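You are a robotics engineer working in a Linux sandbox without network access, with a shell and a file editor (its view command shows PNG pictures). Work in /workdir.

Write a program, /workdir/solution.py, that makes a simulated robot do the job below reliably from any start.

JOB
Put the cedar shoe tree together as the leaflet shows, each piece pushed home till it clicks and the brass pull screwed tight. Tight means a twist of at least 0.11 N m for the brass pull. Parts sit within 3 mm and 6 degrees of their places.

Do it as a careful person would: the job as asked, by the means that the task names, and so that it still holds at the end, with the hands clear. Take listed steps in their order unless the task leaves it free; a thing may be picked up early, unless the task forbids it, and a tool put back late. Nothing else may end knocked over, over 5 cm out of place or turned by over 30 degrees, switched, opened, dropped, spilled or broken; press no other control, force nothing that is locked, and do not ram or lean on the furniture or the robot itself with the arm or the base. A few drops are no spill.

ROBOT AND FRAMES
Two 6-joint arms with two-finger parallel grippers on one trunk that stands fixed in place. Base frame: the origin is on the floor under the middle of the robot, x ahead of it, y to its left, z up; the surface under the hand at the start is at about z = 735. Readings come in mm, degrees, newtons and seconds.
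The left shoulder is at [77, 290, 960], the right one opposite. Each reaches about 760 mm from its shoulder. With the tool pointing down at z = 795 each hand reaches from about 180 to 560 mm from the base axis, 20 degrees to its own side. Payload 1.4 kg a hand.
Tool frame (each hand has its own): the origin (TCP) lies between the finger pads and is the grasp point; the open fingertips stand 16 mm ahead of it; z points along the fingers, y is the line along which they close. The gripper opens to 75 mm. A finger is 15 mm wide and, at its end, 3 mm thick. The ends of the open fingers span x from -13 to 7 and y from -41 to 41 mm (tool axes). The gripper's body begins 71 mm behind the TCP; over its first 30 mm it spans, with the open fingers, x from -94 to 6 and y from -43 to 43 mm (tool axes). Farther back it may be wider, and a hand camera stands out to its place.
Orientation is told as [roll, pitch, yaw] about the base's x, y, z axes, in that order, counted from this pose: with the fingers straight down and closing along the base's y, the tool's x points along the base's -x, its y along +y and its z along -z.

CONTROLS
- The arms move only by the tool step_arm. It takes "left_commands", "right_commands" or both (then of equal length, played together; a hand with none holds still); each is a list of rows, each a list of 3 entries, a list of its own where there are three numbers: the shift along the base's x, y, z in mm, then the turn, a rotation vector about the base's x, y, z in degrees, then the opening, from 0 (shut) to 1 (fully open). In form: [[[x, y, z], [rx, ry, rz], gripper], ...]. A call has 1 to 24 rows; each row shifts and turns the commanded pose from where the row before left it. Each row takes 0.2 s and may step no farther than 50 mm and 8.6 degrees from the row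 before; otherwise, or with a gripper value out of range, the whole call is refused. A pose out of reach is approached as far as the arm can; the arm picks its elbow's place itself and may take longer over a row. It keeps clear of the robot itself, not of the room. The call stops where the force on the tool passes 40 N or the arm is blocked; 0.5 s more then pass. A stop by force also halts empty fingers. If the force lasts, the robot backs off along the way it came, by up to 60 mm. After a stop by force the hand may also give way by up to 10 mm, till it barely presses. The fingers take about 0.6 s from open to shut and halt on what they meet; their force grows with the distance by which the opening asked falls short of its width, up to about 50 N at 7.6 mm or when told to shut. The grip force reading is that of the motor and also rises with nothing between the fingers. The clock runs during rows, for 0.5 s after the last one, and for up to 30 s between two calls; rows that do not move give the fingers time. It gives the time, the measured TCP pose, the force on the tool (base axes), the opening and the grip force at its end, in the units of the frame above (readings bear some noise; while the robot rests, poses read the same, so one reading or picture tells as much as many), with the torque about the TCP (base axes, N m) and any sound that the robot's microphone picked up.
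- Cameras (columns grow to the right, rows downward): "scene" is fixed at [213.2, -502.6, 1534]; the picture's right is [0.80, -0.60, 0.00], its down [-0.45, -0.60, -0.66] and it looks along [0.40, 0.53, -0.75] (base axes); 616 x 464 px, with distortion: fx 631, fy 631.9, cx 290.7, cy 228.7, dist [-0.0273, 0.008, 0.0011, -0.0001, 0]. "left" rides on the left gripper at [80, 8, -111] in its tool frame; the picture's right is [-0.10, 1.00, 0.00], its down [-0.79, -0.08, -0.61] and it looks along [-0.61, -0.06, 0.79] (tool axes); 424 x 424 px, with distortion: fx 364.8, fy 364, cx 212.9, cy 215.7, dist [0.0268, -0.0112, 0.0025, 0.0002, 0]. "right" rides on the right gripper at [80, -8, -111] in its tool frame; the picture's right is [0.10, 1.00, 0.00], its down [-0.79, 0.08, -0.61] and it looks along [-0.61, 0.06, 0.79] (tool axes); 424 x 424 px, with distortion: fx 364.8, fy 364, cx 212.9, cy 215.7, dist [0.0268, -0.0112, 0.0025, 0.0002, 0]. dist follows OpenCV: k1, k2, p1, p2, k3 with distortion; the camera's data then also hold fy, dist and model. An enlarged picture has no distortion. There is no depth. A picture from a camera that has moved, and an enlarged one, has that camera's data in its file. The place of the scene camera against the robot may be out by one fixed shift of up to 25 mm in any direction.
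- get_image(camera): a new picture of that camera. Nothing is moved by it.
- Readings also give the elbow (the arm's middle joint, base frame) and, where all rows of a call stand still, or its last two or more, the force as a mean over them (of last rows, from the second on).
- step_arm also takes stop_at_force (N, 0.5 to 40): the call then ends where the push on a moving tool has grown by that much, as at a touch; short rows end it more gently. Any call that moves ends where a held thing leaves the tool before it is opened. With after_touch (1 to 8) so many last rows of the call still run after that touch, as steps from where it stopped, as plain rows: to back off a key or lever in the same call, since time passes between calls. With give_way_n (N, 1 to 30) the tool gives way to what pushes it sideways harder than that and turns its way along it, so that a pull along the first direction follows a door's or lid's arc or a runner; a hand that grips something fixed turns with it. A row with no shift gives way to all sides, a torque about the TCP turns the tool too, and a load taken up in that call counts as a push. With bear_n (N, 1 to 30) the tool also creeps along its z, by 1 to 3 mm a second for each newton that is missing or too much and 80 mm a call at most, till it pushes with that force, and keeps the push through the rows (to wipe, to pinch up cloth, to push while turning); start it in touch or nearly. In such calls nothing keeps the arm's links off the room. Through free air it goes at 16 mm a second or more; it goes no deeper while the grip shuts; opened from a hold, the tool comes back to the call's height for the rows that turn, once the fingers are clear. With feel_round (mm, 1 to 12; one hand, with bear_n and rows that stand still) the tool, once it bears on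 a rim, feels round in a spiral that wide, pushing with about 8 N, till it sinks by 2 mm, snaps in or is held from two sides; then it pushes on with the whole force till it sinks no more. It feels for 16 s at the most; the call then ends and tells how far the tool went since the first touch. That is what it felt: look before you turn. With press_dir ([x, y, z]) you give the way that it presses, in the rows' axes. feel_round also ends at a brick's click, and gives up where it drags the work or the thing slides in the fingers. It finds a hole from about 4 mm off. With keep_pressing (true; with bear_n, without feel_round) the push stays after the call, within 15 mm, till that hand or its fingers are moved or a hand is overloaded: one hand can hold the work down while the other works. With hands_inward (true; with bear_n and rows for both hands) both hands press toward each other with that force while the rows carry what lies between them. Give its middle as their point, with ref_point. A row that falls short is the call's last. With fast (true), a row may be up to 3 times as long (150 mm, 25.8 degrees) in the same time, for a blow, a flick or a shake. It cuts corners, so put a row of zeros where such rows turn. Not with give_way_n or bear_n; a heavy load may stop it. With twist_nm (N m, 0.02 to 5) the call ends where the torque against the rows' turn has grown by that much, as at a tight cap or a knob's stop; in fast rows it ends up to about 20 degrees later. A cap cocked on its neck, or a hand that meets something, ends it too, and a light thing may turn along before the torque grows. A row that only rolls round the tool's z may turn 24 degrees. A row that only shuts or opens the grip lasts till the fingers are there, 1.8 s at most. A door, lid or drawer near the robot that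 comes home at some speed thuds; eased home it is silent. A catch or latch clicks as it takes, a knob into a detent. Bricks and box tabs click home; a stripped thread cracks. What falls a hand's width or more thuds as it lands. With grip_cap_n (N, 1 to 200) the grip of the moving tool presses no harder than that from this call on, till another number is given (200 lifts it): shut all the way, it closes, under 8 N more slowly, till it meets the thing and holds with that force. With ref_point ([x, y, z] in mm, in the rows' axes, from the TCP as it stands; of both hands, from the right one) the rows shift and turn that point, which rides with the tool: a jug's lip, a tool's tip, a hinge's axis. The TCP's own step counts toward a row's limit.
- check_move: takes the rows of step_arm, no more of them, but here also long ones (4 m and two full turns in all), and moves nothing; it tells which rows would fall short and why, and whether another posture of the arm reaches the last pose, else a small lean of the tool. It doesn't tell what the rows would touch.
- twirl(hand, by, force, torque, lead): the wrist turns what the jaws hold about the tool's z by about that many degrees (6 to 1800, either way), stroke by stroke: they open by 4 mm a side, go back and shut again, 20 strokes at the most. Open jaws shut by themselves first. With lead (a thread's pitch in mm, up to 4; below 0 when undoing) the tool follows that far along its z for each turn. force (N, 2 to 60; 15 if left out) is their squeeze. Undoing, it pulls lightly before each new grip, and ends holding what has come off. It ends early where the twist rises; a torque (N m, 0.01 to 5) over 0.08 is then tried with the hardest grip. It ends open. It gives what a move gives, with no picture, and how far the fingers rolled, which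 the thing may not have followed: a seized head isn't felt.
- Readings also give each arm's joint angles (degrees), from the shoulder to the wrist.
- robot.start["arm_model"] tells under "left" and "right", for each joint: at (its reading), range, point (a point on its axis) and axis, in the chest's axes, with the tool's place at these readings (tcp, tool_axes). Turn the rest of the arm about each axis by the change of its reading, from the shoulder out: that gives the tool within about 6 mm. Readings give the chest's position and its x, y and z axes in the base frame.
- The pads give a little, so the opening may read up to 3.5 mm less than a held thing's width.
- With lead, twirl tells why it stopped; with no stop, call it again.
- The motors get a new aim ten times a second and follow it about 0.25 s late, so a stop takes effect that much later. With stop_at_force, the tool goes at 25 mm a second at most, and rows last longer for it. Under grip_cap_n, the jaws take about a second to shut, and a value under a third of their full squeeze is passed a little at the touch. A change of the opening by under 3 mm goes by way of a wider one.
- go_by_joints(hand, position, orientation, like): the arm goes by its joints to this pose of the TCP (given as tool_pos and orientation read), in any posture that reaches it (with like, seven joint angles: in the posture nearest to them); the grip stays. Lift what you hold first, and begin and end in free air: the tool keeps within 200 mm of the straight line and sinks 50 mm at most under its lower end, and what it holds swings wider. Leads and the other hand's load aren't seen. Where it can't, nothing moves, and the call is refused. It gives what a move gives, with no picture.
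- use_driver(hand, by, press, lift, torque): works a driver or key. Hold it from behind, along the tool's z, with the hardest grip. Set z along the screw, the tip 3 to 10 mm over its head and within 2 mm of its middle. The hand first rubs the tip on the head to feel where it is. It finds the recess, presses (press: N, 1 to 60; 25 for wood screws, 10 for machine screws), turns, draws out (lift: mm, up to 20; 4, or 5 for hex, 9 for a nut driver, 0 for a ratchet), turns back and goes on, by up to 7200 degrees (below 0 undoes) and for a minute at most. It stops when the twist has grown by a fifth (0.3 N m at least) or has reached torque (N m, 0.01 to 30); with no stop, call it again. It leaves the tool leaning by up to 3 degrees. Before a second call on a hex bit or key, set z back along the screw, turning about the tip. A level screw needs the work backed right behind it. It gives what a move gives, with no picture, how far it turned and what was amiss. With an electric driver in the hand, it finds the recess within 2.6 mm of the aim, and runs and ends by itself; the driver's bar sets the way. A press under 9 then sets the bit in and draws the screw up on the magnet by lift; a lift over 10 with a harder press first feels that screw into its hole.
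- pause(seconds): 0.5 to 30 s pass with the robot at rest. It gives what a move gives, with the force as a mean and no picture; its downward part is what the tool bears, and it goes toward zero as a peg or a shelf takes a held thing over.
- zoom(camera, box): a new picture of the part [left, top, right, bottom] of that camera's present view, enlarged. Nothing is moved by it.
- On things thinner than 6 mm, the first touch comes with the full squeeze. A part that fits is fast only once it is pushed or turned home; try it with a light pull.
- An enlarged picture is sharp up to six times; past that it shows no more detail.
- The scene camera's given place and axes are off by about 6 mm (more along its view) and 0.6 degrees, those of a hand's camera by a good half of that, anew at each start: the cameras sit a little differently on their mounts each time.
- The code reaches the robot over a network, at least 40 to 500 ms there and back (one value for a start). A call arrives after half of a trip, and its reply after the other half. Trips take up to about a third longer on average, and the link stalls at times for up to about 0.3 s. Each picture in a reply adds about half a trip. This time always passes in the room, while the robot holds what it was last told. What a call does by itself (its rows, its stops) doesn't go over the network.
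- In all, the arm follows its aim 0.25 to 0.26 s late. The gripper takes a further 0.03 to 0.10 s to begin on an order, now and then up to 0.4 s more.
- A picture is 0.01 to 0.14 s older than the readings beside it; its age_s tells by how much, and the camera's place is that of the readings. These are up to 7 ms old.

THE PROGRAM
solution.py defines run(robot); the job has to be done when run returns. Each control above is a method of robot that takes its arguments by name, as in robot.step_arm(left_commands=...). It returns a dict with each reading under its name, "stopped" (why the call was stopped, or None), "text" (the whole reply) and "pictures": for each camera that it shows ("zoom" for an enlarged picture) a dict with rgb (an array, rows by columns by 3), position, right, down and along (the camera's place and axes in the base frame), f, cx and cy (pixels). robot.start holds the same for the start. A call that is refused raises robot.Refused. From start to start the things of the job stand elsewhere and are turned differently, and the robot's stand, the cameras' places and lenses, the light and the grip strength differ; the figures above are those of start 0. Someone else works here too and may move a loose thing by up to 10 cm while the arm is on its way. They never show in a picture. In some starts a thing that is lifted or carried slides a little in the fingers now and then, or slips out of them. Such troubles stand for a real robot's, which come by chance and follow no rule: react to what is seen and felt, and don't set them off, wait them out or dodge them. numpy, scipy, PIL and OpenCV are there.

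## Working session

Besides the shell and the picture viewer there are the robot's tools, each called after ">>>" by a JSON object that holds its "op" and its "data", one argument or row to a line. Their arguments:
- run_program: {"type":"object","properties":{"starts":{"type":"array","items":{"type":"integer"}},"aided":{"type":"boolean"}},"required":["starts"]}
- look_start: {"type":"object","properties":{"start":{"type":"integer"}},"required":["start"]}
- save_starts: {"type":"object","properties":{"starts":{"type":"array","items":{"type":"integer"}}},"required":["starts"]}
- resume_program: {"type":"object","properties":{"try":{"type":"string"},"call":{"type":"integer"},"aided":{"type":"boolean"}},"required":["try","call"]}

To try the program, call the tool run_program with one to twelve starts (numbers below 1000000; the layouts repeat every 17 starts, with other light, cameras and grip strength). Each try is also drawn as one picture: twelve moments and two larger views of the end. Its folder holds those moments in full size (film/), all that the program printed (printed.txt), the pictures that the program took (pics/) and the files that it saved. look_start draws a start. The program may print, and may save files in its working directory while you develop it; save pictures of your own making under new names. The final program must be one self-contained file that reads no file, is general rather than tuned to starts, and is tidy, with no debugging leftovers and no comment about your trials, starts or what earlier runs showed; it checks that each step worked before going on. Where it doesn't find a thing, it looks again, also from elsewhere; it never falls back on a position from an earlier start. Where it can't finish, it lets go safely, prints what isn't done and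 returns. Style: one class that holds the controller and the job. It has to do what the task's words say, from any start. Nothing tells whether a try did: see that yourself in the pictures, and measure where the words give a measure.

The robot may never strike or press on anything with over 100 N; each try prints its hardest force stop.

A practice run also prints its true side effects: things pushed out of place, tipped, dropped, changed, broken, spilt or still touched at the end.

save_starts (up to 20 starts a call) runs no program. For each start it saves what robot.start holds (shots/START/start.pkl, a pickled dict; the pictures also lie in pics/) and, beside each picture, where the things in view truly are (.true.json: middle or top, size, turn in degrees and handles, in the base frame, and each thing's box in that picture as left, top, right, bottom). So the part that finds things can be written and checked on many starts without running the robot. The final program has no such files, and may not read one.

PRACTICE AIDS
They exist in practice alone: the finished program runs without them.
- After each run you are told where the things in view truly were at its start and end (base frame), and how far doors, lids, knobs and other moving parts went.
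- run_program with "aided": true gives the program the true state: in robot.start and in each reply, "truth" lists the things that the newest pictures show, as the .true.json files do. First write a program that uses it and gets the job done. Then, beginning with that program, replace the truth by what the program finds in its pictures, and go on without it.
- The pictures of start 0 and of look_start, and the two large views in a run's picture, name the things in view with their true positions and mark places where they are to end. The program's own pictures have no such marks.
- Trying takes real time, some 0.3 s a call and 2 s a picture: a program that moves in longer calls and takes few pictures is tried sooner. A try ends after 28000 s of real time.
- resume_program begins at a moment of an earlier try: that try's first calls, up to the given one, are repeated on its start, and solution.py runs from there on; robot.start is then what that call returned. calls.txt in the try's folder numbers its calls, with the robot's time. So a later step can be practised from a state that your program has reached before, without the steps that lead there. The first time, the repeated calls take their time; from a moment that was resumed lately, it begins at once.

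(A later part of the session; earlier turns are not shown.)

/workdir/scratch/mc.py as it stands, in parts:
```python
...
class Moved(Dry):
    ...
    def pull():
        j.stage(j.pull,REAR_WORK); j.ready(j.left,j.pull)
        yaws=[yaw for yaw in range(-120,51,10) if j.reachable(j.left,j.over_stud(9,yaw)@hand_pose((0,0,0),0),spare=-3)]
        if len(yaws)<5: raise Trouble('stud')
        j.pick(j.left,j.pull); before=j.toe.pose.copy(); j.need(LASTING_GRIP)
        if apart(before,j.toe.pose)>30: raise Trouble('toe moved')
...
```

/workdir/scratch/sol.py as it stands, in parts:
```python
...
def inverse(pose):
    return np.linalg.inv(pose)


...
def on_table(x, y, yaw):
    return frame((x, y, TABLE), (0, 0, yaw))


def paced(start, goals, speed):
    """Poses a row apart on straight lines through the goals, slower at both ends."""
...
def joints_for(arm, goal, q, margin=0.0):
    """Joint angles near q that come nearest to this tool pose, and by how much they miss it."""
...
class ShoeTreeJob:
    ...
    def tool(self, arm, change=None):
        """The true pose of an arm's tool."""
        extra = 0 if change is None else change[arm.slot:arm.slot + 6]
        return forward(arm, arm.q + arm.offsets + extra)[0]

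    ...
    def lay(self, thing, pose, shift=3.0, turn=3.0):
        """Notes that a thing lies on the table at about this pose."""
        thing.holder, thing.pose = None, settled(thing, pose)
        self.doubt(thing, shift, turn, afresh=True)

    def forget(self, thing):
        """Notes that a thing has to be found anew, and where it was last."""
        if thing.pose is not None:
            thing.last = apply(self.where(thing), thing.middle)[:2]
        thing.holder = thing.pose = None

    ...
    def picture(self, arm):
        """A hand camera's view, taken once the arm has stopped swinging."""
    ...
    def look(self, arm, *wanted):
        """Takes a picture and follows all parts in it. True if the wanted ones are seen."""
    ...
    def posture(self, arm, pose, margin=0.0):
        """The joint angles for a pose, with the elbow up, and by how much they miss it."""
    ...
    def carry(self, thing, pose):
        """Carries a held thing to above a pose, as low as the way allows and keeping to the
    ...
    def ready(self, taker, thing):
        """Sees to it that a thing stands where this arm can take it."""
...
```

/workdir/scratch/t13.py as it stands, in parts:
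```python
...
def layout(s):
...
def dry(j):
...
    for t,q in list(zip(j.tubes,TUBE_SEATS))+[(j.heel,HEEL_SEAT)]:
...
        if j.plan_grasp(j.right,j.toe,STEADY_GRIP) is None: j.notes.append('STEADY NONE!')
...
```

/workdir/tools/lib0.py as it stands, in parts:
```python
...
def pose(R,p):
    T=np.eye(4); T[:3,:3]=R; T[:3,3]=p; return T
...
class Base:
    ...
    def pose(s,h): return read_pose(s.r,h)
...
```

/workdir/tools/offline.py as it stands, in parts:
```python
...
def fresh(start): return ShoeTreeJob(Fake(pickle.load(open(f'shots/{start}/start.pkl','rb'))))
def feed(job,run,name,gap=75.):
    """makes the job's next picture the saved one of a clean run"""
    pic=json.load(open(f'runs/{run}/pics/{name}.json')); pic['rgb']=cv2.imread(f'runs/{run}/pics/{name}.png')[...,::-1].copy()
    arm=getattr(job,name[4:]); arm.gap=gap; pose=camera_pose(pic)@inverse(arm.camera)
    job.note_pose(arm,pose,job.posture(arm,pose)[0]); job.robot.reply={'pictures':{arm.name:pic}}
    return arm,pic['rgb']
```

>>> {"op": "run_program", "data": {
  "starts": [161,162,163,164,165,166,167,168,169,170,171,172],
  "aided": false
}}

```text
start 161: the program ran to its end; ended at 1040 s after 604 calls; force stops 0; side effects: none; picture: runs/062_start161/film.png
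truly, at the start (base frame, mm): cedar toe block middle [599.0, -249.0, 761.0], turned -168.0 degrees; cedar side wing middle [512.0, -284.0, 759.0], turned -27.0 degrees; brass tube middle [478.0, -103.0, 753.0], turned 163.0 degrees; brass tube middle [517.0, -115.0, 753.0], turned 163.0 degrees; cedar heel block middle [538.0, 35.0, 760.0], turned -14.0 degrees; brass pull middle [515.0, -396.0, 749.0], turned 22.0 degrees; pivot pin middle [480.0, 128.0, 759.0], turned 180.0 degrees; pin block middle [480.0, 180.0, 749.0], turned -90.0 degrees; pivot pin middle [480.0, 232.0, 759.0], turned 180.0 degrees; tube rest middle [498.0, -109.0, 744.0], turned -107.0 degrees; tie bar middle [617.0, 175.0, 740.0], turned -88.0 degrees
truly, at the end (base frame, mm): cedar toe block middle [378.0, -105.0, 761.0], turned -16.0 degrees; cedar side wing middle [339.0, -89.0, 760.0], turned 2.0 degrees; brass tube middle [390.0, -11.0, 771.0], turned -13.0 degrees; brass tube middle [389.0, -11.0, 749.0], turned -13.0 degrees; cedar heel block middle [401.0, 53.0, 760.0], turned 168.0 degrees; brass pull middle [400.0, 46.0, 800.0], turned 157.0 degrees; last pin middle [480.0, 180.0, 773.0], turned 180.0 degrees; pin block middle [480.0, 180.0, 749.0], turned -90.0 degrees; pivot pin middle [480.0, 128.0, 759.0], turned 180.0 degrees; height ring middle [555.0, 235.0, 741.0], turned 180.0 degrees; knurled nut middle [555.0, 175.0, 744.0], turned 180.0 degrees; tube rest middle [492.0, -108.0, 744.0], turned -108.0 degrees
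Trouble with the side wing: the toe block has slid in the fingers.
Trouble with the side wing: the side wing does not face its pins.
Trouble with the first tube: the first tube does not go home.
The shoe tree is put together.

start 162: the program ran to its end; ended at 731 s after 378 calls; force stops 0; side effects: none; picture: runs/062_start162/film.png
truly, at the start (base frame, mm): cedar toe block middle [499.0, -99.0, 761.0], turned -168.0 degrees; cedar side wing middle [434.0, -178.0, 759.0], turned -53.0 degrees; brass tube middle [399.0, 62.0, 753.0], turned 171.0 degrees; brass tube middle [438.0, 56.0, 753.0], turned 171.0 degrees; cedar heel block middle [443.0, 183.0, 760.0], turned 26.0 degrees; brass pull middle [333.0, -120.0, 749.0], turned 51.0 degrees; pivot pin middle [380.0, 382.0, 759.0], turned 180.0 degrees; last pin middle [380.0, 330.0, 773.0], turned 180.0 degrees; pin block middle [380.0, 330.0, 749.0], turned -90.0 degrees; tube rest middle [419.0, 59.0, 744.0], turned -99.0 degrees; pivot pin middle [380.0, 278.0, 759.0], turned 180.0 degrees; height ring middle [455.0, 385.0, 741.0], turned 180.0 degrees; knurled nut middle [455.0, 325.0, 744.0], turned 180.0 degrees; clamp arm middle [448.0, 696.0, 748.0], turned -93.0 degrees; tie bar middle [517.0, 325.0, 740.0], turned -88.0 degrees; shoe tree leaflet middle [725.0, -84.0, 868.0], turned -72.0 degrees
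truly, at the end (base frame, mm): cedar toe block middle [323.0, -8.0, 761.0], turned 8.0 degrees; cedar side wing middle [282.0, -2.0, 759.0], turned 64.0 degrees; brass tube middle [311.0, 86.0, 771.0], turned -180.0 degrees; brass tube middle [311.0, 86.0, 749.0], turned -180.0 degrees; cedar heel block middle [307.0, 151.0, 760.0], turned 170.0 degrees; brass pull middle [308.0, 143.0, 800.0], turned 129.0 degrees; pivot pin middle [380.0, 382.0, 759.0], turned 180.0 degrees; last pin middle [380.0, 330.0, 773.0], turned 180.0 degrees; pin block middle [380.0, 330.0, 749.0], turned -90.0 degrees; pivot pin middle [380.0, 278.0, 759.0], turned 180.0 degrees; height ring middle [455.0, 385.0, 741.0], turned 180.0 degrees; knurled nut middle [455.0, 325.0, 744.0], turned 180.0 degrees; tie bar middle [517.0, 325.0, 740.0], turned -88.0 degrees; clamp arm middle [448.0, 696.0, 748.0], turned -93.0 degrees; tube rest middle [419.0, 59.0, 744.0], turned -99.0 degrees
The shoe tree is put together.

start 163: the program ran to its end; ended at 774 s after 392 calls; force stops 0; side effects: none; picture: runs/062_start163/film.png
truly, at the start (base frame, mm): cedar toe block middle [549.0, -149.0, 761.0], turned -168.0 degrees; cedar side wing middle [430.0, -150.0, 759.0], turned -50.0 degrees; brass tube middle [321.0, -60.0, 753.0], turned -173.0 degrees; brass tube middle [361.0, -55.0, 753.0], turned -173.0 degrees; cedar heel block middle [493.0, 116.0, 760.0], turned -10.0 degrees; brass pull middle [561.0, -300.0, 749.0], turned -40.0 degrees; tube rest middle [341.0, -57.0, 744.0], turned -83.0 degrees; pivot pin middle [430.0, 228.0, 759.0], turned 180.0 degrees; last pin middle [430.0, 280.0, 773.0], turned 180.0 degrees; pin block middle [430.0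, 280.0, 749.0], turned -90.0 degrees; height ring middle [505.0, 335.0, 741.0], turned 180.0 degrees; tie bar middle [567.0, 275.0, 740.0], turned -88.0 degrees
truly, at the end (base frame, mm): cedar toe block middle [342.0, 94.0, 761.0], turned -6.0 degrees; cedar side wing middle [301.0, 101.0, 759.0], turned -22.0 degrees; brass tube middle [333.0, 189.0, 771.0], turned 179.0 degrees; brass tube middle [333.0, 189.0, 749.0], turned 179.0 degrees; cedar heel block middle [330.0, 254.0, 760.0], turned -179.0 degrees; brass pull middle [330.0, 246.0, 800.0], turned 39.0 degrees; pivot pin middle [430.0, 332.0, 759.0], turned 180.0 degrees; last pin middle [430.0, 280.0, 773.0], turned 180.0 degrees; pin block middle [430.0, 280.0, 749.0], turned -90.0 degrees; pivot pin middle [430.0, 228.0, 759.0], turned 180.0 degrees; height ring middle [505.0, 335.0, 741.0], turned 180.0 degrees; knurled nut middle [505.0, 275.0, 744.0], turned 180.0 degrees; tie bar middle [567.0, 275.0, 740.0], turned -88.0 degrees; tube rest middle [340.0, -60.0, 744.0], turned -85.0 degrees
The shoe tree is put together.

start 164: the program ran to its end; ended at 704 s after 392 calls; force stops 0; side effects: none; picture: runs/062_start164/film.png
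truly, at the start (base frame, mm): cedar toe block middle [599.0, -199.0, 761.0], turned -168.0 degrees; cedar side wing middle [493.0, -188.0, 759.0], turned -57.0 degrees; brass tube middle [473.0, -13.0, 753.0], turned 177.0 degrees; brass tube middle [513.0, -15.0, 753.0], turned 177.0 degrees; cedar heel block middle [494.0, 106.0, 760.0], turned 33.0 degrees; brass pull middle [595.0, -86.0, 749.0], turned 34.0 degrees; pivot pin middle [480.0, 178.0, 759.0], turned 180.0 degrees; last pin middle [480.0, 230.0, 773.0], turned 180.0 degrees; pin block middle [480.0, 230.0, 749.0], turned -90.0 degrees; pivot pin middle [480.0, 282.0, 759.0], turned 180.0 degrees; tube rest middle [493.0, -14.0, 744.0], turned -93.0 degrees; knurled nut middle [555.0, 225.0, 744.0], turned 180.0 degrees; height ring middle [555.0, 285.0, 741.0], turned 180.0 degrees; tie bar middle [617.0, 225.0, 740.0], turned -88.0 degrees
truly, at the end (base frame, mm): cedar toe block middle [334.0, -129.0, 761.0], turned -169.0 degrees; cedar side wing middle [292.0, -124.0, 759.0], turned -176.0 degrees; brass tube middle [320.0, -35.0, 749.0], turned -179.0 degrees; brass tube middle [320.0, -35.0, 771.0], turned 2.0 degrees; cedar heel block middle [315.0, 30.0, 760.0], turned -2.0 degrees; brass pull middle [315.0, 22.0, 800.0], turned 111.0 degrees; last pin middle [480.0, 230.0, 773.0], turned 180.0 degrees; pin block middle [480.0, 230.0, 749.0], turned -90.0 degrees; pivot pin middle [480.0, 178.0, 759.0], turned 180.0 degrees; knurled nut middle [555.0, 225.0, 744.0], turned 180.0 degrees; tie bar middle [617.0, 225.0, 740.0], turned -88.0 degrees
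The shoe tree is put together.

start 165: the program ran to its end; ended at 702 s after 373 calls; force stops 0; side effects: none; picture: runs/062_start165/film.png
truly, at the start (base frame, mm): cedar toe block middle [549.0, -149.0, 761.0], turned -168.0 degrees; cedar side wing middle [492.0, -238.0, 759.0], turned -47.0 degrees; brass tube middle [498.0, 22.0, 753.0], turned -149.0 degrees; brass tube middle [532.0, 42.0, 753.0], turned -149.0 degrees; cedar heel block middle [558.0, 143.0, 760.0], turned 27.0 degrees; brass pull middle [393.0, -201.0, 749.0], turned -79.0 degrees; pivot pin middle [430.0, 228.0, 759.0], turned 180.0 degrees; last pin middle [430.0, 280.0, 773.0], turned 180.0 degrees; pin block middle [430.0, 280.0, 749.0], turned -90.0 degrees; pivot pin middle [430.0, 332.0, 759.0], turned 180.0 degrees; tube rest middle [515.0, 32.0, 744.0], turned -59.0 degrees; knurled nut middle [505.0, 275.0, 744.0], turned 180.0 degrees; height ring middle [505.0, 335.0, 741.0], turned 180.0 degrees; tie bar middle [567.0, 275.0, 740.0], turned -88.0 degrees
truly, at the end (base frame, mm): cedar toe block middle [320.0, -135.0, 761.0], turned -165.0 degrees; cedar side wing middle [279.0, -129.0, 759.0], turned -173.0 degrees; brass tube middle [308.0, -40.0, 749.0], turned -179.0 degrees; brass tube middle [308.0, -40.0, 771.0], turned 1.0 degrees; cedar heel block middle [303.0, 25.0, 760.0], turned -4.0 degrees; brass pull middle [304.0, 17.0, 800.0], turned 2.0 degrees; pivot pin middle [430.0, 332.0, 759.0], turned 180.0 degrees; last pin middle [430.0, 280.0, 773.0], turned 180.0 degrees; pin block middle [430.0, 280.0, 749.0], turned -90.0 degrees; pivot pin middle [430.0, 228.0, 759.0], turned 180.0 degrees; height ring middle [505.0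, 335.0, 741.0], turned 180.0 degrees; knurled nut middle [505.0, 275.0, 744.0], turned 180.0 degrees; tie bar middle [567.0, 275.0, 740.0], turned -88.0 degrees; clamp arm middle [498.0, 646.0, 748.0], turned -93.0 degrees
The shoe tree is put together.

start 166: the program ran to its end; ended at 803 s after 386 calls; force stops 0; side effects: none; picture: runs/062_start166/film.png
truly, at the start (base frame, mm): cedar toe block middle [549.0, -199.0, 761.0], turned -168.0 degrees; cedar side wing middle [462.0, -225.0, 759.0], turned -17.0 degrees; brass tube middle [504.0, -35.0, 753.0], turned -166.0 degrees; brass tube middle [543.0, -26.0, 753.0], turned -166.0 degrees; cedar heel block middle [480.0, 98.0, 760.0], turned 8.0 degrees; brass pull middle [445.0, -105.0, 749.0], turned 64.0 degrees; pivot pin middle [430.0, 178.0, 759.0], turned 180.0 degrees; last pin middle [430.0, 230.0, 773.0], turned 180.0 degrees; pin block middle [430.0, 230.0, 749.0], turned -90.0 degrees; pivot pin middle [430.0, 282.0, 759.0], turned 180.0 degrees; knurled nut middle [505.0, 225.0, 744.0], turned 180.0 degrees; tube rest middle [524.0, -31.0, 744.0], turned -76.0 degrees; height ring middle [505.0, 285.0, 741.0], turned 180.0 degrees; tie bar middle [567.0, 225.0, 740.0], turned -88.0 degrees; shoe tree leaflet middle [735.0, -117.0, 868.0], turned -93.0 degrees
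truly, at the end (base frame, mm): cedar toe block middle [328.0, -133.0, 761.0], turned -170.0 degrees; cedar side wing middle [287.0, -125.0, 759.0], turned -159.0 degrees; brass tube middle [320.0, -38.0, 771.0], turned -1.0 degrees; brass tube middle [320.0, -38.0, 749.0], turned -1.0 degrees; cedar heel block middle [319.0, 27.0, 760.0], turned -6.0 degrees; brass pull middle [319.0, 19.0, 800.0], turned 140.0 degrees; pivot pin middle [430.0, 282.0, 759.0], turned 180.0 degrees; last pin middle [430.0, 230.0, 773.0], turned 180.0 degrees; pin block middle [430.0, 230.0, 749.0], turned -90.0 degrees; pivot pin middle [430.0, 178.0, 759.0], turned 180.0 degrees; height ring middle [505.0, 285.0, 741.0], turned 180.0 degrees; knurled nut middle [505.0, 225.0, 744.0], turned 180.0 degrees; tie bar middle [567.0, 225.0, 740.0], turned -88.0 degrees
The shoe tree is put together.

start 167: the program ran to its end; ended at 762 s after 399 calls; force stops 0; side effects: none; picture: runs/062_start167/film.png
truly, at the start (base frame, mm): cedar toe block middle [549.0, -99.0, 761.0], turned -168.0 degrees; cedar side wing middle [440.0, -141.0, 759.0], turned -48.0 degrees; brass tube middle [399.0, 17.0, 753.0], turned -158.0 degrees; brass tube middle [436.0, 32.0, 753.0], turned -158.0 degrees; cedar heel block middle [531.0, 190.0, 760.0], turned 25.0 degrees; brass pull middle [514.0, 4.0, 749.0], turned -18.0 degrees; pivot pin middle [430.0, 278.0, 759.0], turned 180.0 degrees; tube rest middle [418.0, 24.0, 744.0], turned -68.0 degrees; last pin middle [430.0, 330.0, 773.0], turned 180.0 degrees; pin block middle [430.0, 330.0, 749.0], turned -90.0 degrees; pivot pin middle [430.0, 382.0, 759.0], turned 180.0 degrees; knurled nut middle [505.0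, 325.0, 744.0], turned 180.0 degrees; height ring middle [505.0, 385.0, 741.0], turned 180.0 degrees; tie bar middle [567.0, 325.0, 740.0], turned -88.0 degrees
truly, at the end (base frame, mm): cedar toe block middle [323.0, -129.0, 761.0], turned -5.0 degrees; cedar side wing middle [281.0, -122.0, 759.0], turned 2.0 degrees; brass tube middle [312.0, -34.0, 749.0], turned 179.0 degrees; brass tube middle [312.0, -34.0, 771.0], turned 180.0 degrees; cedar heel block middle [309.0, 31.0, 760.0], turned -178.0 degrees; brass pull middle [309.0, 23.0, 800.0], turned 59.0 degrees; pivot pin middle [430.0, 382.0, 759.0], turned 180.0 degrees; last pin middle [430.0, 330.0, 773.0], turned 180.0 degrees; pin block middle [430.0, 330.0, 749.0], turned -90.0 degrees; pivot pin middle [430.0, 278.0, 759.0], turned 180.0 degrees; height ring middle [505.0, 385.0, 741.0], turned 180.0 degrees; knurled nut middle [505.0, 325.0, 744.0], turned 180.0 degrees; tie bar middle [567.0, 325.0, 740.0], turned -88.0 degrees; clamp arm middle [498.0, 696.0, 748.0], turned -93.0 degrees; tube rest middle [419.0, 25.0, 744.0], turned -68.0 degrees
Trouble with the side wing: the toe block has slid in the fingers.
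The shoe tree is put together.

start 168: the program ran to its end; ended at 723 s after 401 calls; force stops 0; side effects: none; picture: runs/062_start168/film.png
truly, at the start (base frame, mm): cedar toe block middle [549.0, -149.0, 761.0], turned -168.0 degrees; cedar side wing middle [462.0, -71.0, 759.0], turned -41.0 degrees; brass tube middle [336.0, -28.0, 753.0], turned -175.0 degrees; brass tube middle [376.0, -25.0, 753.0], turned -175.0 degrees; cedar heel block middle [575.0, 136.0, 760.0], turned -16.0 degrees; brass pull middle [581.0, -57.0, 749.0], turned -134.0 degrees; pivot pin middle [430.0, 228.0, 759.0], turned 180.0 degrees; last pin middle [430.0, 280.0, 773.0], turned 180.0 degrees; tube rest middle [356.0, -26.0, 744.0], turned -85.0 degrees; pin block middle [430.0, 280.0, 749.0], turned -90.0 degrees; knurled nut middle [505.0, 275.0, 744.0], turned 180.0 degrees; height ring middle [505.0, 335.0, 741.0], turned 180.0 degrees; tie bar middle [567.0, 275.0, 740.0], turned -88.0 degrees
truly, at the end (base frame, mm): cedar toe block middle [337.0, 123.0, 761.0], turned 2.0 degrees; cedar side wing middle [295.0, 126.0, 759.0], turned -36.0 degrees; brass tube middle [319.0, 216.0, 771.0], turned -176.0 degrees; brass tube middle [319.0, 216.0, 749.0], turned -176.0 degrees; cedar heel block middle [310.0, 281.0, 760.0], turned -175.0 degrees; brass pull middle [311.0, 273.0, 800.0], turned -53.0 degrees; pivot pin middle [430.0, 332.0, 759.0], turned 180.0 degrees; last pin middle [430.0, 280.0, 773.0], turned 180.0 degrees; pin block middle [430.0, 280.0, 749.0], turned -90.0 degrees; pivot pin middle [430.0, 228.0, 759.0], turned 180.0 degrees; height ring middle [505.0, 335.0, 741.0], turned 180.0 degrees; knurled nut middle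 [505.0, 275.0, 744.0], turned 180.0 degrees; tie bar middle [567.0, 275.0, 740.0], turned -88.0 degrees; clamp arm middle [498.0, 646.0, 748.0], turned -93.0 degrees; tube rest middle [357.0, -26.0, 744.0], turned -85.0 degrees
The shoe tree is put together.

start 169: the program ran to its end; ended at 944 s after 500 calls; force stops 0; side effects: none; picture: runs/062_start169/film.png
truly, at the start (base frame, mm): cedar toe block middle [549.0, -149.0, 761.0], turned -168.0 degrees; cedar side wing middle [448.0, -260.0, 759.0], turned -27.0 degrees; brass tube middle [375.0, -38.0, 753.0], turned -164.0 degrees; brass tube middle [413.0, -26.0, 753.0], turned -164.0 degrees; cedar heel block middle [494.0, 70.0, 760.0], turned 15.0 degrees; brass pull middle [666.0, -281.0, 749.0], turned 138.0 degrees; pivot pin middle [430.0, 228.0, 759.0], turned 180.0 degrees; tube rest middle [394.0, -32.0, 744.0], turned -74.0 degrees; last pin middle [430.0, 280.0, 773.0], turned 180.0 degrees; pin block middle [430.0, 280.0, 749.0], turned -90.0 degrees; pivot pin middle [430.0, 332.0, 759.0], turned 180.0 degrees; knurled nut middle [505.0, 275.0, 744.0], turned 180.0 degrees; height ring middle [505.0, 335.0, 741.0], turned 180.0 degrees; tie bar middle [567.0, 275.0, 740.0], turned -88.0 degrees
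truly, at the end (base frame, mm): cedar toe block middle [374.0, 126.0, 761.0], turned -3.0 degrees; cedar side wing middle [333.0, 132.0, 759.0], turned -1.0 degrees; brass tube middle [361.0, 220.0, 771.0], turned -179.0 degrees; brass tube middle [361.0, 220.0, 749.0], turned -179.0 degrees; cedar heel block middle [355.0, 285.0, 760.0], turned -176.0 degrees; brass pull middle [356.0, 278.0, 800.0], turned -145.0 degrees; pivot pin middle [430.0, 332.0, 759.0], turned 180.0 degrees; last pin middle [430.0, 280.0, 773.0], turned 180.0 degrees; pin block middle [430.0, 280.0, 749.0], turned -90.0 degrees; pivot pin middle [430.0, 228.0, 759.0], turned 180.0 degrees; height ring middle [505.0, 335.0, 741.0], turned 180.0 degrees; knurled nut middle [505.0, 275.0, 744.0], turned 180.0 degrees; tie bar middle [567.0, 275.0, 740.0], turned -88.0 degrees; tube rest middle [391.0, -33.0, 744.0], turned -73.0 degrees
Trouble with the side wing: the side wing does not go onto its pins.
Trouble with the side wing: the side wing does not face its pins.
The shoe tree is put together.

start 170: the program ran to its end; ended at 797 s after 374 calls; force stops 0; side effects: none; picture: runs/062_start170/film.png
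truly, at the start (base frame, mm): cedar toe block middle [549.0, -99.0, 761.0], turned -168.0 degrees; cedar side wing middle [471.0, -115.0, 759.0], turned -71.0 degrees; brass tube middle [393.0, 44.0, 753.0], turned 148.0 degrees; brass tube middle [427.0, 23.0, 753.0], turned 148.0 degrees; cedar heel block middle [561.0, 118.0, 760.0], turned -3.0 degrees; brass pull middle [377.0, -89.0, 749.0], turned -12.0 degrees; tube rest middle [410.0, 33.0, 744.0], turned -122.0 degrees; pivot pin middle [430.0, 278.0, 759.0], turned 180.0 degrees; last pin middle [430.0, 330.0, 773.0], turned 180.0 degrees; pin block middle [430.0, 330.0, 749.0], turned -90.0 degrees; knurled nut middle [505.0, 325.0, 744.0], turned 180.0 degrees
truly, at the end (base frame, mm): cedar toe block middle [303.0, -143.0, 761.0], turned -8.0 degrees; cedar side wing middle [262.0, -134.0, 759.0], turned 0.0 degrees; brass tube middle [298.0, -48.0, 771.0], turned -3.0 degrees; brass tube middle [298.0, -48.0, 749.0], turned 176.0 degrees; cedar heel block middle [298.0, 17.0, 760.0], turned 178.0 degrees; brass pull middle [298.0, 9.0, 800.0], turned 65.0 degrees; tube rest middle [408.0, 34.0, 744.0], turned -122.0 degrees
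The shoe tree is put together.

start 171: the program ran to its end; ended at 722 s after 372 calls; force stops 0; side effects: none; picture: runs/062_start171/film.png
truly, at the start (base frame, mm): cedar toe block middle [549.0, -149.0, 761.0], turned -168.0 degrees; cedar side wing middle [458.0, -49.0, 759.0], turned -23.0 degrees; brass tube middle [347.0, -9.0, 753.0], turned 175.0 degrees; brass tube middle [387.0, -12.0, 753.0], turned 175.0 degrees; cedar heel block middle [467.0, 130.0, 760.0], turned -11.0 degrees; brass pull middle [566.0, -312.0, 749.0], turned -77.0 degrees; tube rest middle [367.0, -11.0, 744.0], turned -95.0 degrees; last pin middle [430.0, 280.0, 773.0], turned 180.0 degrees; pin block middle [430.0, 280.0, 749.0], turned -90.0 degrees; pivot pin middle [430.0, 332.0, 759.0], turned 180.0 degrees; knurled nut middle [505.0, 275.0, 744.0], turned 180.0 degrees; height ring middle [505.0, 335.0, 741.0], turned 180.0 degrees; tie bar middle [567.0, 275.0, 740.0], turned -88.0 degrees
truly, at the end (base frame, mm): cedar toe block middle [329.0, 123.0, 761.0], turned 165.0 degrees; cedar side wing middle [288.0, 131.0, 759.0], turned -67.0 degrees; brass tube middle [322.0, 218.0, 771.0], turned -2.0 degrees; brass tube middle [322.0, 218.0, 749.0], turned 178.0 degrees; cedar heel block middle [321.0, 283.0, 760.0], turned 1.0 degrees; brass pull middle [321.0, 275.0, 800.0], turned -28.0 degrees; pivot pin middle [430.0, 332.0, 759.0], turned 180.0 degrees; last pin middle [430.0, 280.0, 773.0], turned 180.0 degrees; pin block middle [430.0, 280.0, 749.0], turned -90.0 degrees; pivot pin middle [430.0, 228.0, 759.0], turned 180.0 degrees; height ring middle [505.0, 335.0, 741.0], turned 180.0 degrees; knurled nut middle [505.0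, 275.0, 744.0], turned 180.0 degrees; tie bar middle [567.0, 275.0, 740.0], turned -88.0 degrees; clamp arm middle [498.0, 646.0, 748.0], turned -93.0 degrees; tube rest middle [369.0, -11.0, 744.0], turned -95.0 degrees
The shoe tree is put together.

start 172: the program ran to its end; ended at 718 s after 370 calls; force stops 0; side effects: none; picture: runs/062_start172/film.png
truly, at the start (base frame, mm): cedar toe block middle [549.0, -249.0, 761.0], turned -168.0 degrees; cedar side wing middle [442.0, -255.0, 759.0], turned -78.0 degrees; brass tube middle [459.0, -73.0, 753.0], turned -170.0 degrees; brass tube middle [498.0, -65.0, 753.0], turned -170.0 degrees; cedar heel block middle [518.0, 44.0, 760.0], turned 18.0 degrees; brass pull middle [443.0, -459.0, 749.0], turned -68.0 degrees; pivot pin middle [430.0, 128.0, 759.0], turned 180.0 degrees; last pin middle [430.0, 180.0, 773.0], turned 180.0 degrees; pin block middle [430.0, 180.0, 749.0], turned -90.0 degrees; pivot pin middle [430.0, 232.0, 759.0], turned 180.0 degrees; tube rest middle [479.0, -69.0, 744.0], turned -80.0 degrees; height ring middle [505.0, 235.0, 741.0], turned 180.0 degrees; tie bar middle [567.0, 175.0, 740.0], turned -88.0 degrees; shoe tree leaflet middle [690.0, -186.0, 868.0], turned -91.0 degrees
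truly, at the end (base frame, mm): cedar toe block middle [345.0, -143.0, 761.0], turned -179.0 degrees; cedar side wing middle [303.0, -138.0, 759.0], turned -72.0 degrees; brass tube middle [331.0, -49.0, 771.0], turned -179.0 degrees; cedar heel block middle [326.0, 16.0, 760.0], turned -15.0 degrees; brass pull middle [425.0, -368.0, 746.0], turned -23.0 degrees; last pin middle [430.0, 180.0, 773.0], turned 180.0 degrees; pin block middle [430.0, 180.0, 749.0], turned -90.0 degrees; pivot pin middle [430.0, 128.0, 759.0], turned 180.0 degrees; tube rest middle [480.0, -71.0, 744.0], turned -80.0 degrees
Trouble with the brass pull: the brass pull has slipped out of the fingers.
Trouble with the brass pull: the right arm cannot go that way.
Trouble with the brass pull: the right arm cannot go that way.
Trouble with the brass pull: the right arm cannot go that way.
Trouble with the brass pull: the right arm cannot go that way.
Trouble with the brass pull: the right arm cannot go that way.
Trouble with the brass pull: the right arm cannot go that way.
Trouble with the brass pull: the right arm cannot go that way.
Not fitted: brass pull.
```

```bash
cd /workdir && cmp solution.py scratch/sol_062.py && ls runs/062_start172/ && tail -75 runs/062_start172/calls.txt | cut -c1-260 && ls runs/062_start172/pics | grep png | tail -30
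```

```text
calls.txt
film
film.png
pics
printed.txt
solution.py
296 559.9 s step_arm
297 561.9 s step_arm
298 567.2 s step_arm
299 569.4 s step_arm
300 569.7 s get_image
301 580.6 s step_arm
302 580.9 s get_image
303 583.4 s step_arm
304 583.7 s get_image
305 585.5 s step_arm
306 587.5 s step_arm
307 589.0 s step_arm
308 590.4 s step_arm
309 592.2 s step_arm
310 592.5 s get_image
311 593.8 s step_arm
312 594.2 s get_image
313 595.5 s step_arm
314 596.9 s step_arm
315 599.2 s step_arm
316 601.2 s step_arm
317 606.6 s step_arm
318 608.8 s step_arm
319 609.1 s get_image
320 619.5 s step_arm
321 619.8 s get_image
322 622.3 s step_arm
323 622.6 s get_image
324 624.4 s step_arm
325 626.4 s step_arm
326 628.3 s step_arm
327 628.6 s get_image
328 629.9 s step_arm
329 630.2 s get_image
330 631.5 s step_arm
331 632.7 s step_arm
332 634.9 s step_arm
333 636.9 s step_arm
334 642.2 s step_arm
335 644.4 s step_arm
336 644.7 s get_image
337 655.0 s step_arm
338 655.3 s get_image
339 657.8 s step_arm
340 658.0 s get_image
341 659.7 s step_arm
342 661.7 s step_arm
343 663.1 s step_arm
344 664.5 s step_arm
345 666.5 s step_arm
346 666.8 s get_image
347 668.1 s step_arm
348 668.4 s get_image
349 669.7 s step_arm
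350 670.9 s step_arm
351 673.1 s step_arm
352 675.1 s step_arm
353 680.6 s step_arm
354 682.8 s step_arm
355 683.1 s get_image
356 694.0 s step_arm
357 694.3 s get_image
358 696.9 s step_arm
359 697.2 s get_image
360 699.5 s step_arm
361 701.5 s step_arm
362 703.3 s step_arm
363 703.6 s get_image
364 705.0 s step_arm
365 705.3 s get_image
366 706.6 s step_arm
367 708.0 s step_arm
368 710.2 s step_arm
369 712.3 s step_arm
370 717.5 s step_arm
304_right.png
307_right.png
309_right.png
315_right.png
318_right.png
327_right.png
329_right.png
331_right.png
335_right.png
337_right.png
345_right.png
347_right.png
349_right.png
356_right.png
358_right.png
365_right.png
368_right.png
370_right.png
374_right.png
376_right.png
383_right.png
386_right.png
388_right.png
394_right.png
396_right.png
403_right.png
406_right.png
408_right.png
412_right.png
414_right.png
```

View /workdir/runs/062_start172/film.png

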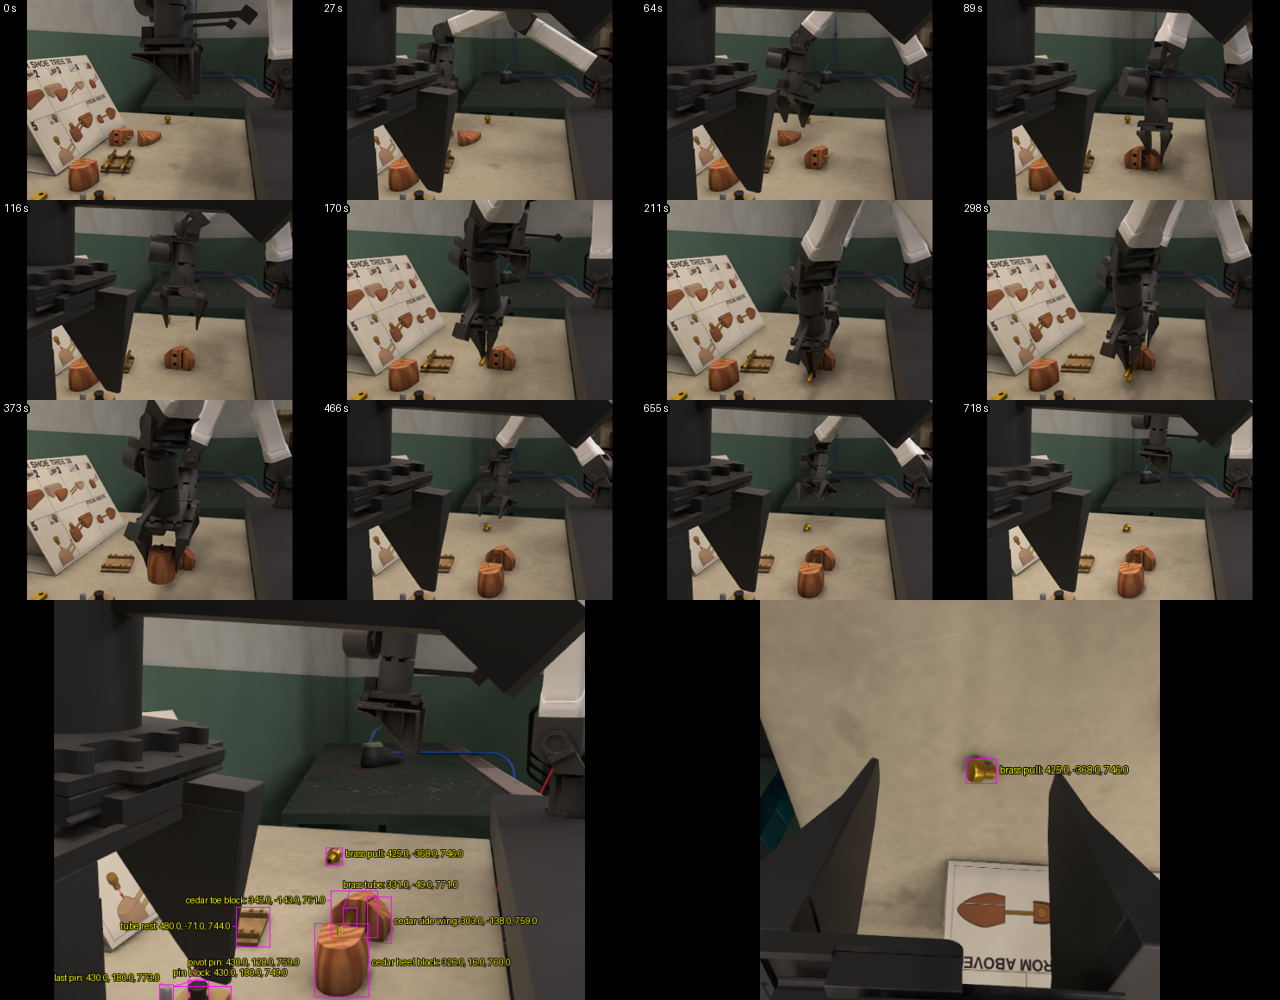

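```bash
cd /workdir && ls runs/062_start172/pics | grep png | tr '\n' ' ' | cut -c1-2500; echo; cat tools/pics.py; cat scratch/t13.py; python tools/pics.py 062_start172 248 20 5 300
```

```text
000_left.png 000_right.png 000_scene.png 004_right.png 007_left.png 011_right.png 014_right.png 016_right.png 024_right.png 027_right.png 029_right.png 036_right.png 038_right.png 041_right.png 048_right.png 051_right.png 056_right.png 059_right.png 067_right.png 072_right.png 075_right.png 078_right.png 081_right.png 083_right.png 097_right.png 102_left.png 104_left.png 109_left.png 111_left.png 112_left.png 115_left.png 117_right.png 119_right.png 128_left.png 132_left.png 153_left.png 155_left.png 162_left.png 164_left.png 165_left.png 168_left.png 170_right.png 172_right.png 180_left.png 184_left.png 196_left.png 200_left.png 221_left.png 223_left.png 230_left.png 232_left.png 234_right.png 236_right.png 246_left.png 250_left.png 269_right.png 271_right.png 277_right.png 285_right.png 287_right.png 290_right.png 295_right.png 297_right.png 304_right.png 307_right.png 309_right.png 315_right.png 318_right.png 327_right.png 329_right.png 331_right.png 335_right.png 337_right.png 345_right.png 347_right.png 349_right.png 356_right.png 358_right.png 365_right.png 368_right.png 370_right.png 374_right.png 376_right.png 383_right.png 386_right.png 388_right.png 394_right.png 396_right.png 403_right.png 406_right.png 408_right.png 412_right.png 414_right.png 

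"""pics.py run first count cols width"""
import sys,glob,cv2,numpy as np,os
run,first,count,cols,w=sys.argv[1],*map(int,sys.argv[2:6])
fs=[f for f in sorted(glob.glob(f'runs/{run}/pics/*.png')) if int(os.path.basename(f)[:3])>=first][:count]
ims=[]
for f in fs:
    im=cv2.resize(cv2.imread(f),(w,w),interpolation=cv2.INTER_CUBIC); cv2.putText(im,os.path.basename(f)[:-4],(4,16),0,.55,(255,0,0),1,cv2.LINE_AA); ims.append(im)
while len(ims)%cols: ims.append(ims[0]*0)
cv2.imwrite('scratch/a.png',np.vstack([np.hstack(ims[i:i+cols]) for i in range(0,len(ims),cols)]))
__import__('sys').path.insert(0,'tools'); __import__('sys').path.insert(0,'scratch')
import io,contextlib
with contextlib.redirect_stdout(io.StringIO()): from t2 import *
f=lambda p:None if p is None else (int(p[0,3]),int(p[1,3]),round(heading(p)))
class Dry(ShoeTreeJob):
    def pick(s,arm,thing,grip=None):
        G=s.plan_grasp(arm,thing,grip or thing.grip); s.notes.append(f'{arm.name[0]}:{thing.name.split()[0]}'+('NONE!' if G is None else str(np.round(twist(G.square,inverse(G.turn)@G.pose)[3:]).astype(int).tolist()).replace(' ','').replace('[0,0,0]','')))
        s.G=G,arm
    def put_down(s,thing,pose):
        G,arm=s.G; start=thing.pose@G.turn; thing.holder,thing.pose=arm,inverse(G.square); arm.q=s.posture(arm,start@G.square)[0]; worst=[0]
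        def move(arm,*goals,**k):
            q=arm.q
            for p in paced(s.tool(arm),goals,30): q,m=joints_for(arm,p,q); worst.append(m)
        s.move=move; s.see=lambda *a:None; s.carry(thing,pose)
        if max(worst)>3: s.notes.append(f'MISS{max(worst):.0f}')
        s.lay(thing,pose); s.notes.append(str(f(pose)).replace(' ',''))
def layout(s):
    P=truth(s); j=Dry(Fake(pickle.load(open(f'shots/{s}/start.pkl','rb')))); j.notes=[]
    j.toe.pose,j.wing.pose,j.heel.pose,j.pull.pose=P['toe'],P['wing'],P['heel'],on_table(*P['pull'][:2,3],0)
    for t,y in zip(j.tubes,(20,-20)):
        R=P['rest']; R=R if heading(R)<0 else R@frame(turn=(0,0,180)); t.pose=R@frame((0,y,18)); j.beds[t.name]=apply(t.pose,BED)
    T={}
    for c in('scene','left','right'):
        for t in json.load(open(f'shots/{s}/pics/000_{c}.true.json'))['things']: T[t['name']]=t
    for n,t in T.items():
        if n in('pin block','tie bar','knurled nut','tube rest'):
            c,z=t['centre'],t['size']; j.surveyed|=room(on_table(c[0],c[1],t['yaw']),[(-z[0]/2,z[0]/2,-z[1]/2,z[1]/2)],CELLS)<0
    return j
def dry(j):
    j.stage(j.wing,WING_WORK); j.ready(j.right,j.wing); j.pick(j.right,j.wing); j.attach(j.wing,WING_SEAT); j.toe.grip=PAIR_GRIP
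    for t,q in list(zip(j.tubes,TUBE_SEATS))+[(j.heel,HEEL_SEAT)]:
        j.stage(t,REAR_WORK); j.ready(j.left,t); j.pick(j.left,t); j.attach(t,q)
        if j.plan_grasp(j.right,j.toe,STEADY_GRIP) is None: j.notes.append('STEADY NONE!')
if __name__=='__main__':
  for s in range(17):
    j=layout(s); t0=time.time()
    try:
        dry(j); j.stage(j.pull,REAR_WORK); j.ready(j.left,j.pull); j.pick(j.left,j.pull)
        yaws=[yaw for yaw in range(-120,51,10) if j.reachable(j.left,j.over_stud(9,yaw)@hand_pose((0,0,0),0),spare=-3)]; j.notes.append(f'{min(yaws)}..{max(yaws)}')
    except Trouble as e: j.notes.append(str(e))
    print(s,*j.notes,round(time.time()-t0,1))
```

```bash
cd /workdir && python tools/pics.py 062_start172 269 15 5 300
```

```text
(no output)
```

View /workdir/scratch/a.png

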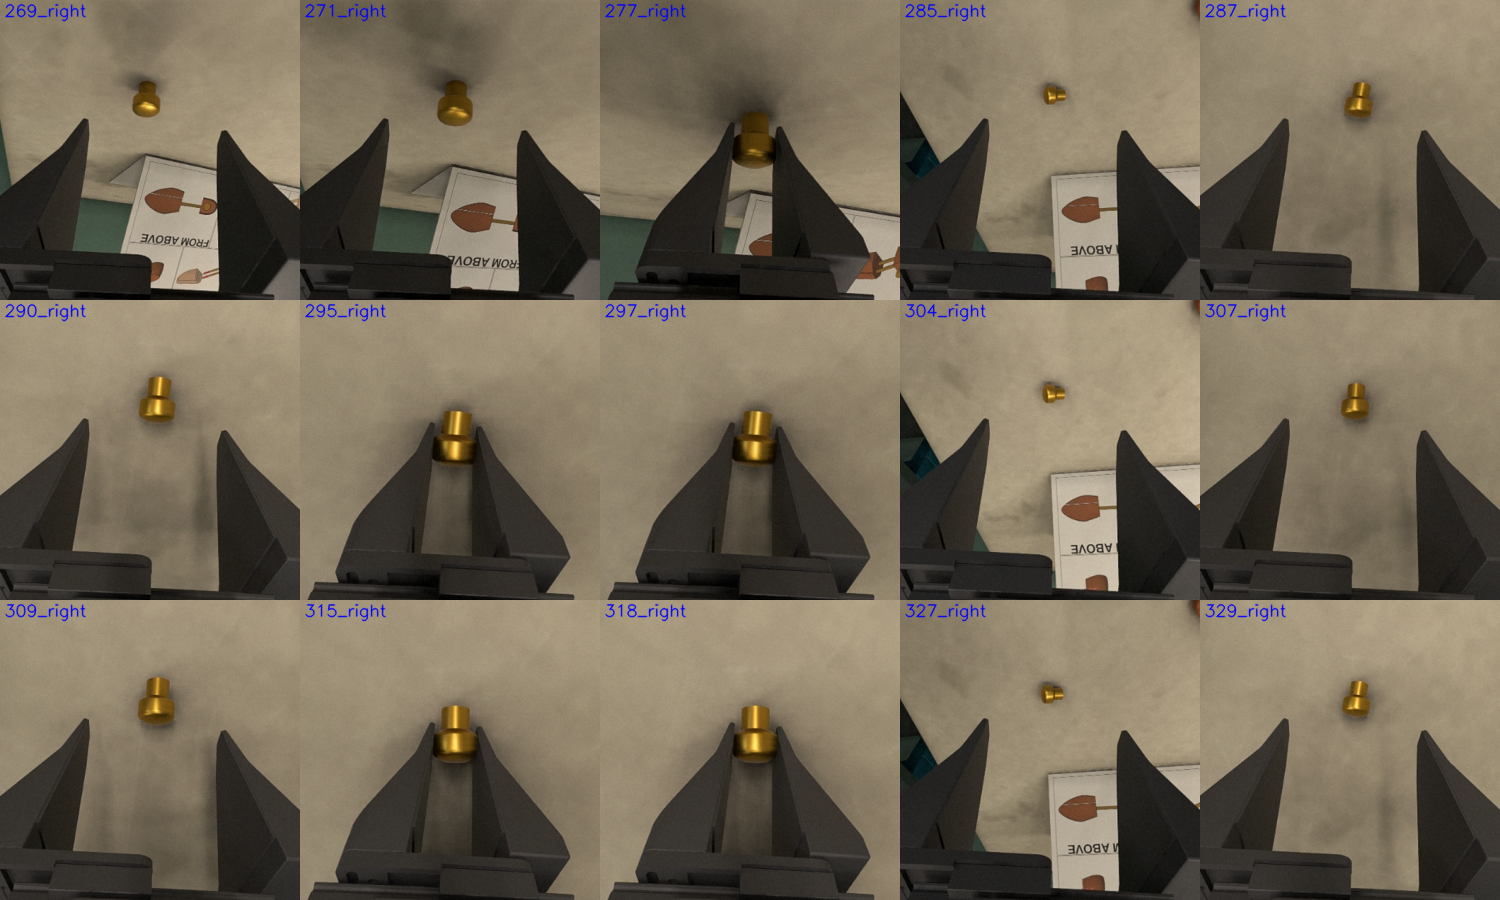

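```bash
cd /workdir && cat > scratch/t25.py <<'EOF'
__import__('sys').path.insert(0,'tools'); __import__('sys').path.insert(0,'scratch')
from t13 import *
R='062_start172'
job=fresh(2)
for n in ('000_left','000_right'):
    arm,rgb=feed(job,R,n); job.picture(arm)
for n in ('004_right','007_left','011_right','014_right'):
    arm,rgb=feed(job,R,n); job.look(arm,*job.things)
p=job.pull; job.things=[p]; job.forget(p)
arm,rgb=feed(job,R,'285_right'); print(job.look(arm,p), p.pose.round(2))
j=layout(2); dry(j); j.toe.pose=on_table(353,-201+0,-82)@np.eye(4); j.toe.pose=on_table(336,-86,-82); j.pull.pose=p.pose.copy(); j.notes=[]
def put_down(thing,pose):
    G,arm=j.G; start=thing.pose@G.turn; thing.holder,thing.pose=arm,inverse(G.square); arm.q=j.posture(arm,start@G.square)[0]
    print('from',(start@G.square).round(2),'to',(pose@G.square).round(2), j.posture(arm,pose@G.square))
    def move(arm,*goals,**k):
        q=arm.q
        for pp in paced(j.tool(arm),goals,30): q,m=joints_for(arm,pp,q); print(pp[:3,3].round(),q.round(),round(m,1))
    j.move=move; j.see=lambda *a:None; j.carry(thing,pose); j.lay(thing,pose)
j.put_down=put_down
j.ready(j.left,j.pull); print(j.notes)
EOF
timeout 300 python scratch/t25.py 2>&1 | tail -70
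```

```text
True [[  -0.2    1.    -0.2  419.8]
 [  -0.3   -0.3   -0.9 -356.4]
 [  -0.9   -0.1    0.3  742. ]
 [   0.     0.     0.     1. ]]
from [[   0.3    1.     0.1  415.2]
 [   0.8   -0.3    0.5 -375.1]
 [   0.5   -0.1   -0.9  754.1]
 [   0.     0.     0.     1. ]] to [[ -0.7   0.3   0.6 418.6]
 [  0.2   1.   -0.2  41.6]
 [ -0.7   0.   -0.7 757.1]
 [  0.    0.    0.    1. ]] (array([ 52.1,  52.2,  85.6,  23.8, 128.5,  61.9]), np.float64(0.0001322843113077491))
[ 415. -375.  762.] [-30.  49. 100.  43.  62.  74.] 0.0
[ 415. -375.  776.] [-30.  47. 100.  46.  62.  74.] 0.0
[ 415. -375.  798.] [-30.  43.  99.  49.  62.  74.] 0.0
[ 416. -358.  799.] [-27.  41. 103.  45.  64.  74.] 0.0
[ 416. -341.  800.] [-24.  38. 106.  42.  66.  75.] 0.0
[ 417. -323.  800.] [-20.  36. 109.  39.  68.  75.] 0.0
[ 417. -306.  801.] [-17.  33. 111.  36.  70.  75.] 0.0
[ 418. -289.  802.] [-13.  31. 113.  34.  72.  76.] 0.0
[ 418. -272.  802.] [ -9.  30. 115.  31.  74.  76.] 0.0
[ 419. -254.  803.] [ -5.  28. 116.  29.  77.  76.] 0.0
[ 420. -237.  804.] [ -1.  27. 117.  28.  80.  77.] 0.0
[ 420. -220.  804.] [  3.  26. 117.  27.  83.  77.] 0.0
[ 421. -203.  805.] [  7.  26. 117.  26.  86.  77.] 0.0
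[ 421. -185.  806.] [ 11.  26. 117.  25.  89.  77.] 0.0
[ 422. -168.  807.] [ 15.  26. 116.  24.  92.  77.] 0.0
[ 421. -151.  807.] [ 18.  26. 115.  24.  95.  77.] 0.0
[ 421. -133.  807.] [ 22.  27. 114.  24.  98.  76.] 0.0
[ 421. -116.  807.] [ 26.  28. 112.  24. 102.  76.] 0.0
[421. -98. 807.] [ 29.  29. 110.  25. 105.  75.] 0.0
[420. -81. 807.] [ 33.  30. 108.  25. 108.  74.] 0.0
[420. -63. 807.] [ 36.  32. 105.  26. 111.  73.] 0.0
[420. -46. 807.] [ 39.  34. 102.  27. 114.  72.] 0.0
[420. -28. 808.] [ 42.  36.  99.  28. 117.  70.] 0.0
[419. -11. 808.] [ 45.  38.  95.  29. 120.  69.] 0.0
[419.   7. 808.] [ 47.  41.  92.  30. 123.  67.] 0.0
[419.  24. 808.] [ 50.  44.  88.  31. 126.  64.] 0.0
[419.  34. 808.] [ 51.  45.  85.  31. 127.  63.] 0.0
[419.  42. 808.] [ 52.  46.  83.  32. 128.  62.] 0.0
['r:brass']
```

```bash
cd /workdir && cat scratch/mc.py
```

```text
"""dry planning under random moves: mc.py first count"""
__import__('sys').path.insert(0,'tools'); __import__('sys').path.insert(0,'scratch')
from t13 import *
from multiprocessing import Pool
class Moved(Dry):
    def forget(s,thing): pass
    def bump(s,thing):
        if thing.name!=s.victim or s.done: return
        s.count+=1
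        if s.count<s.when: return
        s.done=True; other=np.vstack([s.obstacles(thing),CELLS[s.surveyed]]); tree=KDTree(other[:,:2])
        for _ in range(200):
            a,d,t=s.rng.uniform(0,6.283),s.rng.uniform(50,100),s.rng.uniform(-25,25)
            c=apply(thing.pose,thing.middle)*[1,1,0]
            pose=frame(c+(d*np.cos(a),d*np.sin(a),0),(0,0,t))@frame(-c)@thing.pose
            pts=np.vstack([apply(pose,filled(p)) for p in thing.pieces])
            if tree.query(pts[:,:2])[0].min()>8 and pts[:,0].max()<685 and pts[:,0].min()>240:
                thing.pose=pose; s.notes.append(f'MOVED {thing.name}{f(pose)}'); return
    def pick(s,arm,thing,grip=None):
        s.bump(thing)
        if s.plan_grasp(arm,thing,grip or thing.grip) is None: raise Trouble(thing.name+' out of reach')
        Dry.pick(s,arm,thing,grip)
    def need(s,grip):
        s.bump(s.toe)
        if s.plan_grasp(s.right,s.toe,grip) is None: raise Trouble(f'toe grip {grip.tip} out of reach')
def one(seed):
    s=seed%17; j=layout(s); j.__class__=Moved; j.rng=rng=np.random.default_rng(seed); j.done=False; j.count=0
    j.victim=rng.choice(['toe block','toe block','toe block','side wing','side wing','heel block','brass pull']); j.when=rng.choice([1,1,2,3,4,5,6]) if j.victim=='toe block' else 1
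    for a in j.arms: a.offsets=rng.normal(0,[1,1.5,1.5,2,2,2])
    def wing():
        if not j.onpins:
            j.stage(j.wing,WING_WORK); j.ready(j.right,j.wing); j.pick(j.right,j.wing); j.onpins=True
            j.wing.pose=j.toe.pose@frame(WING_SEAT); j.things=[t for t in j.things if t is not j.wing]
        j.attach(j.wing,WING_SEAT); j.toe.grip=PAIR_GRIP; j.need(PAIR_GRIP)
    def rear(t,q):
        j.stage(t,REAR_WORK); j.ready(j.left,t); j.pick(j.left,t); before=j.toe.pose.copy(); j.need(STEADY_GRIP)
        if apart(before,j.toe.pose)>30: raise Trouble('toe moved')
        j.attach(t,q)
    def pull():
        j.stage(j.pull,REAR_WORK); j.ready(j.left,j.pull)
        yaws=[yaw for yaw in range(-120,51,10) if j.reachable(j.left,j.over_stud(9,yaw)@hand_pose((0,0,0),0),spare=-3)]
        if len(yaws)<5: raise Trouble('stud')
        j.pick(j.left,j.pull); before=j.toe.pose.copy(); j.need(LASTING_GRIP)
        if apart(before,j.toe.pose)>30: raise Trouble('toe moved')
    j.onpins=False; t0=time.time(); ok=True
    for step in [wing]+[partial(rear,t,q) for t,q in list(zip(j.tubes,TUBE_SEATS))+[(j.heel,HEEL_SEAT)]]+[pull]:
        for k in range(3):
            try: step(); break
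            except Trouble as e: j.notes.append('!'+str(e))
        else: ok=False; break
    return ok,f'{"ok  " if ok else "FAIL"} {seed} L{s} '+' '.join(j.notes)+f' {time.time()-t0:.0f}s'
if __name__=='__main__':
    a,n=map(int,sys.argv[1:3])
    with Pool() as p: R=p.map(one,range(a,a+n),1)
    for ok,t in R: print(t)
    print(sum(r[0] for r in R),'of',len(R))
```

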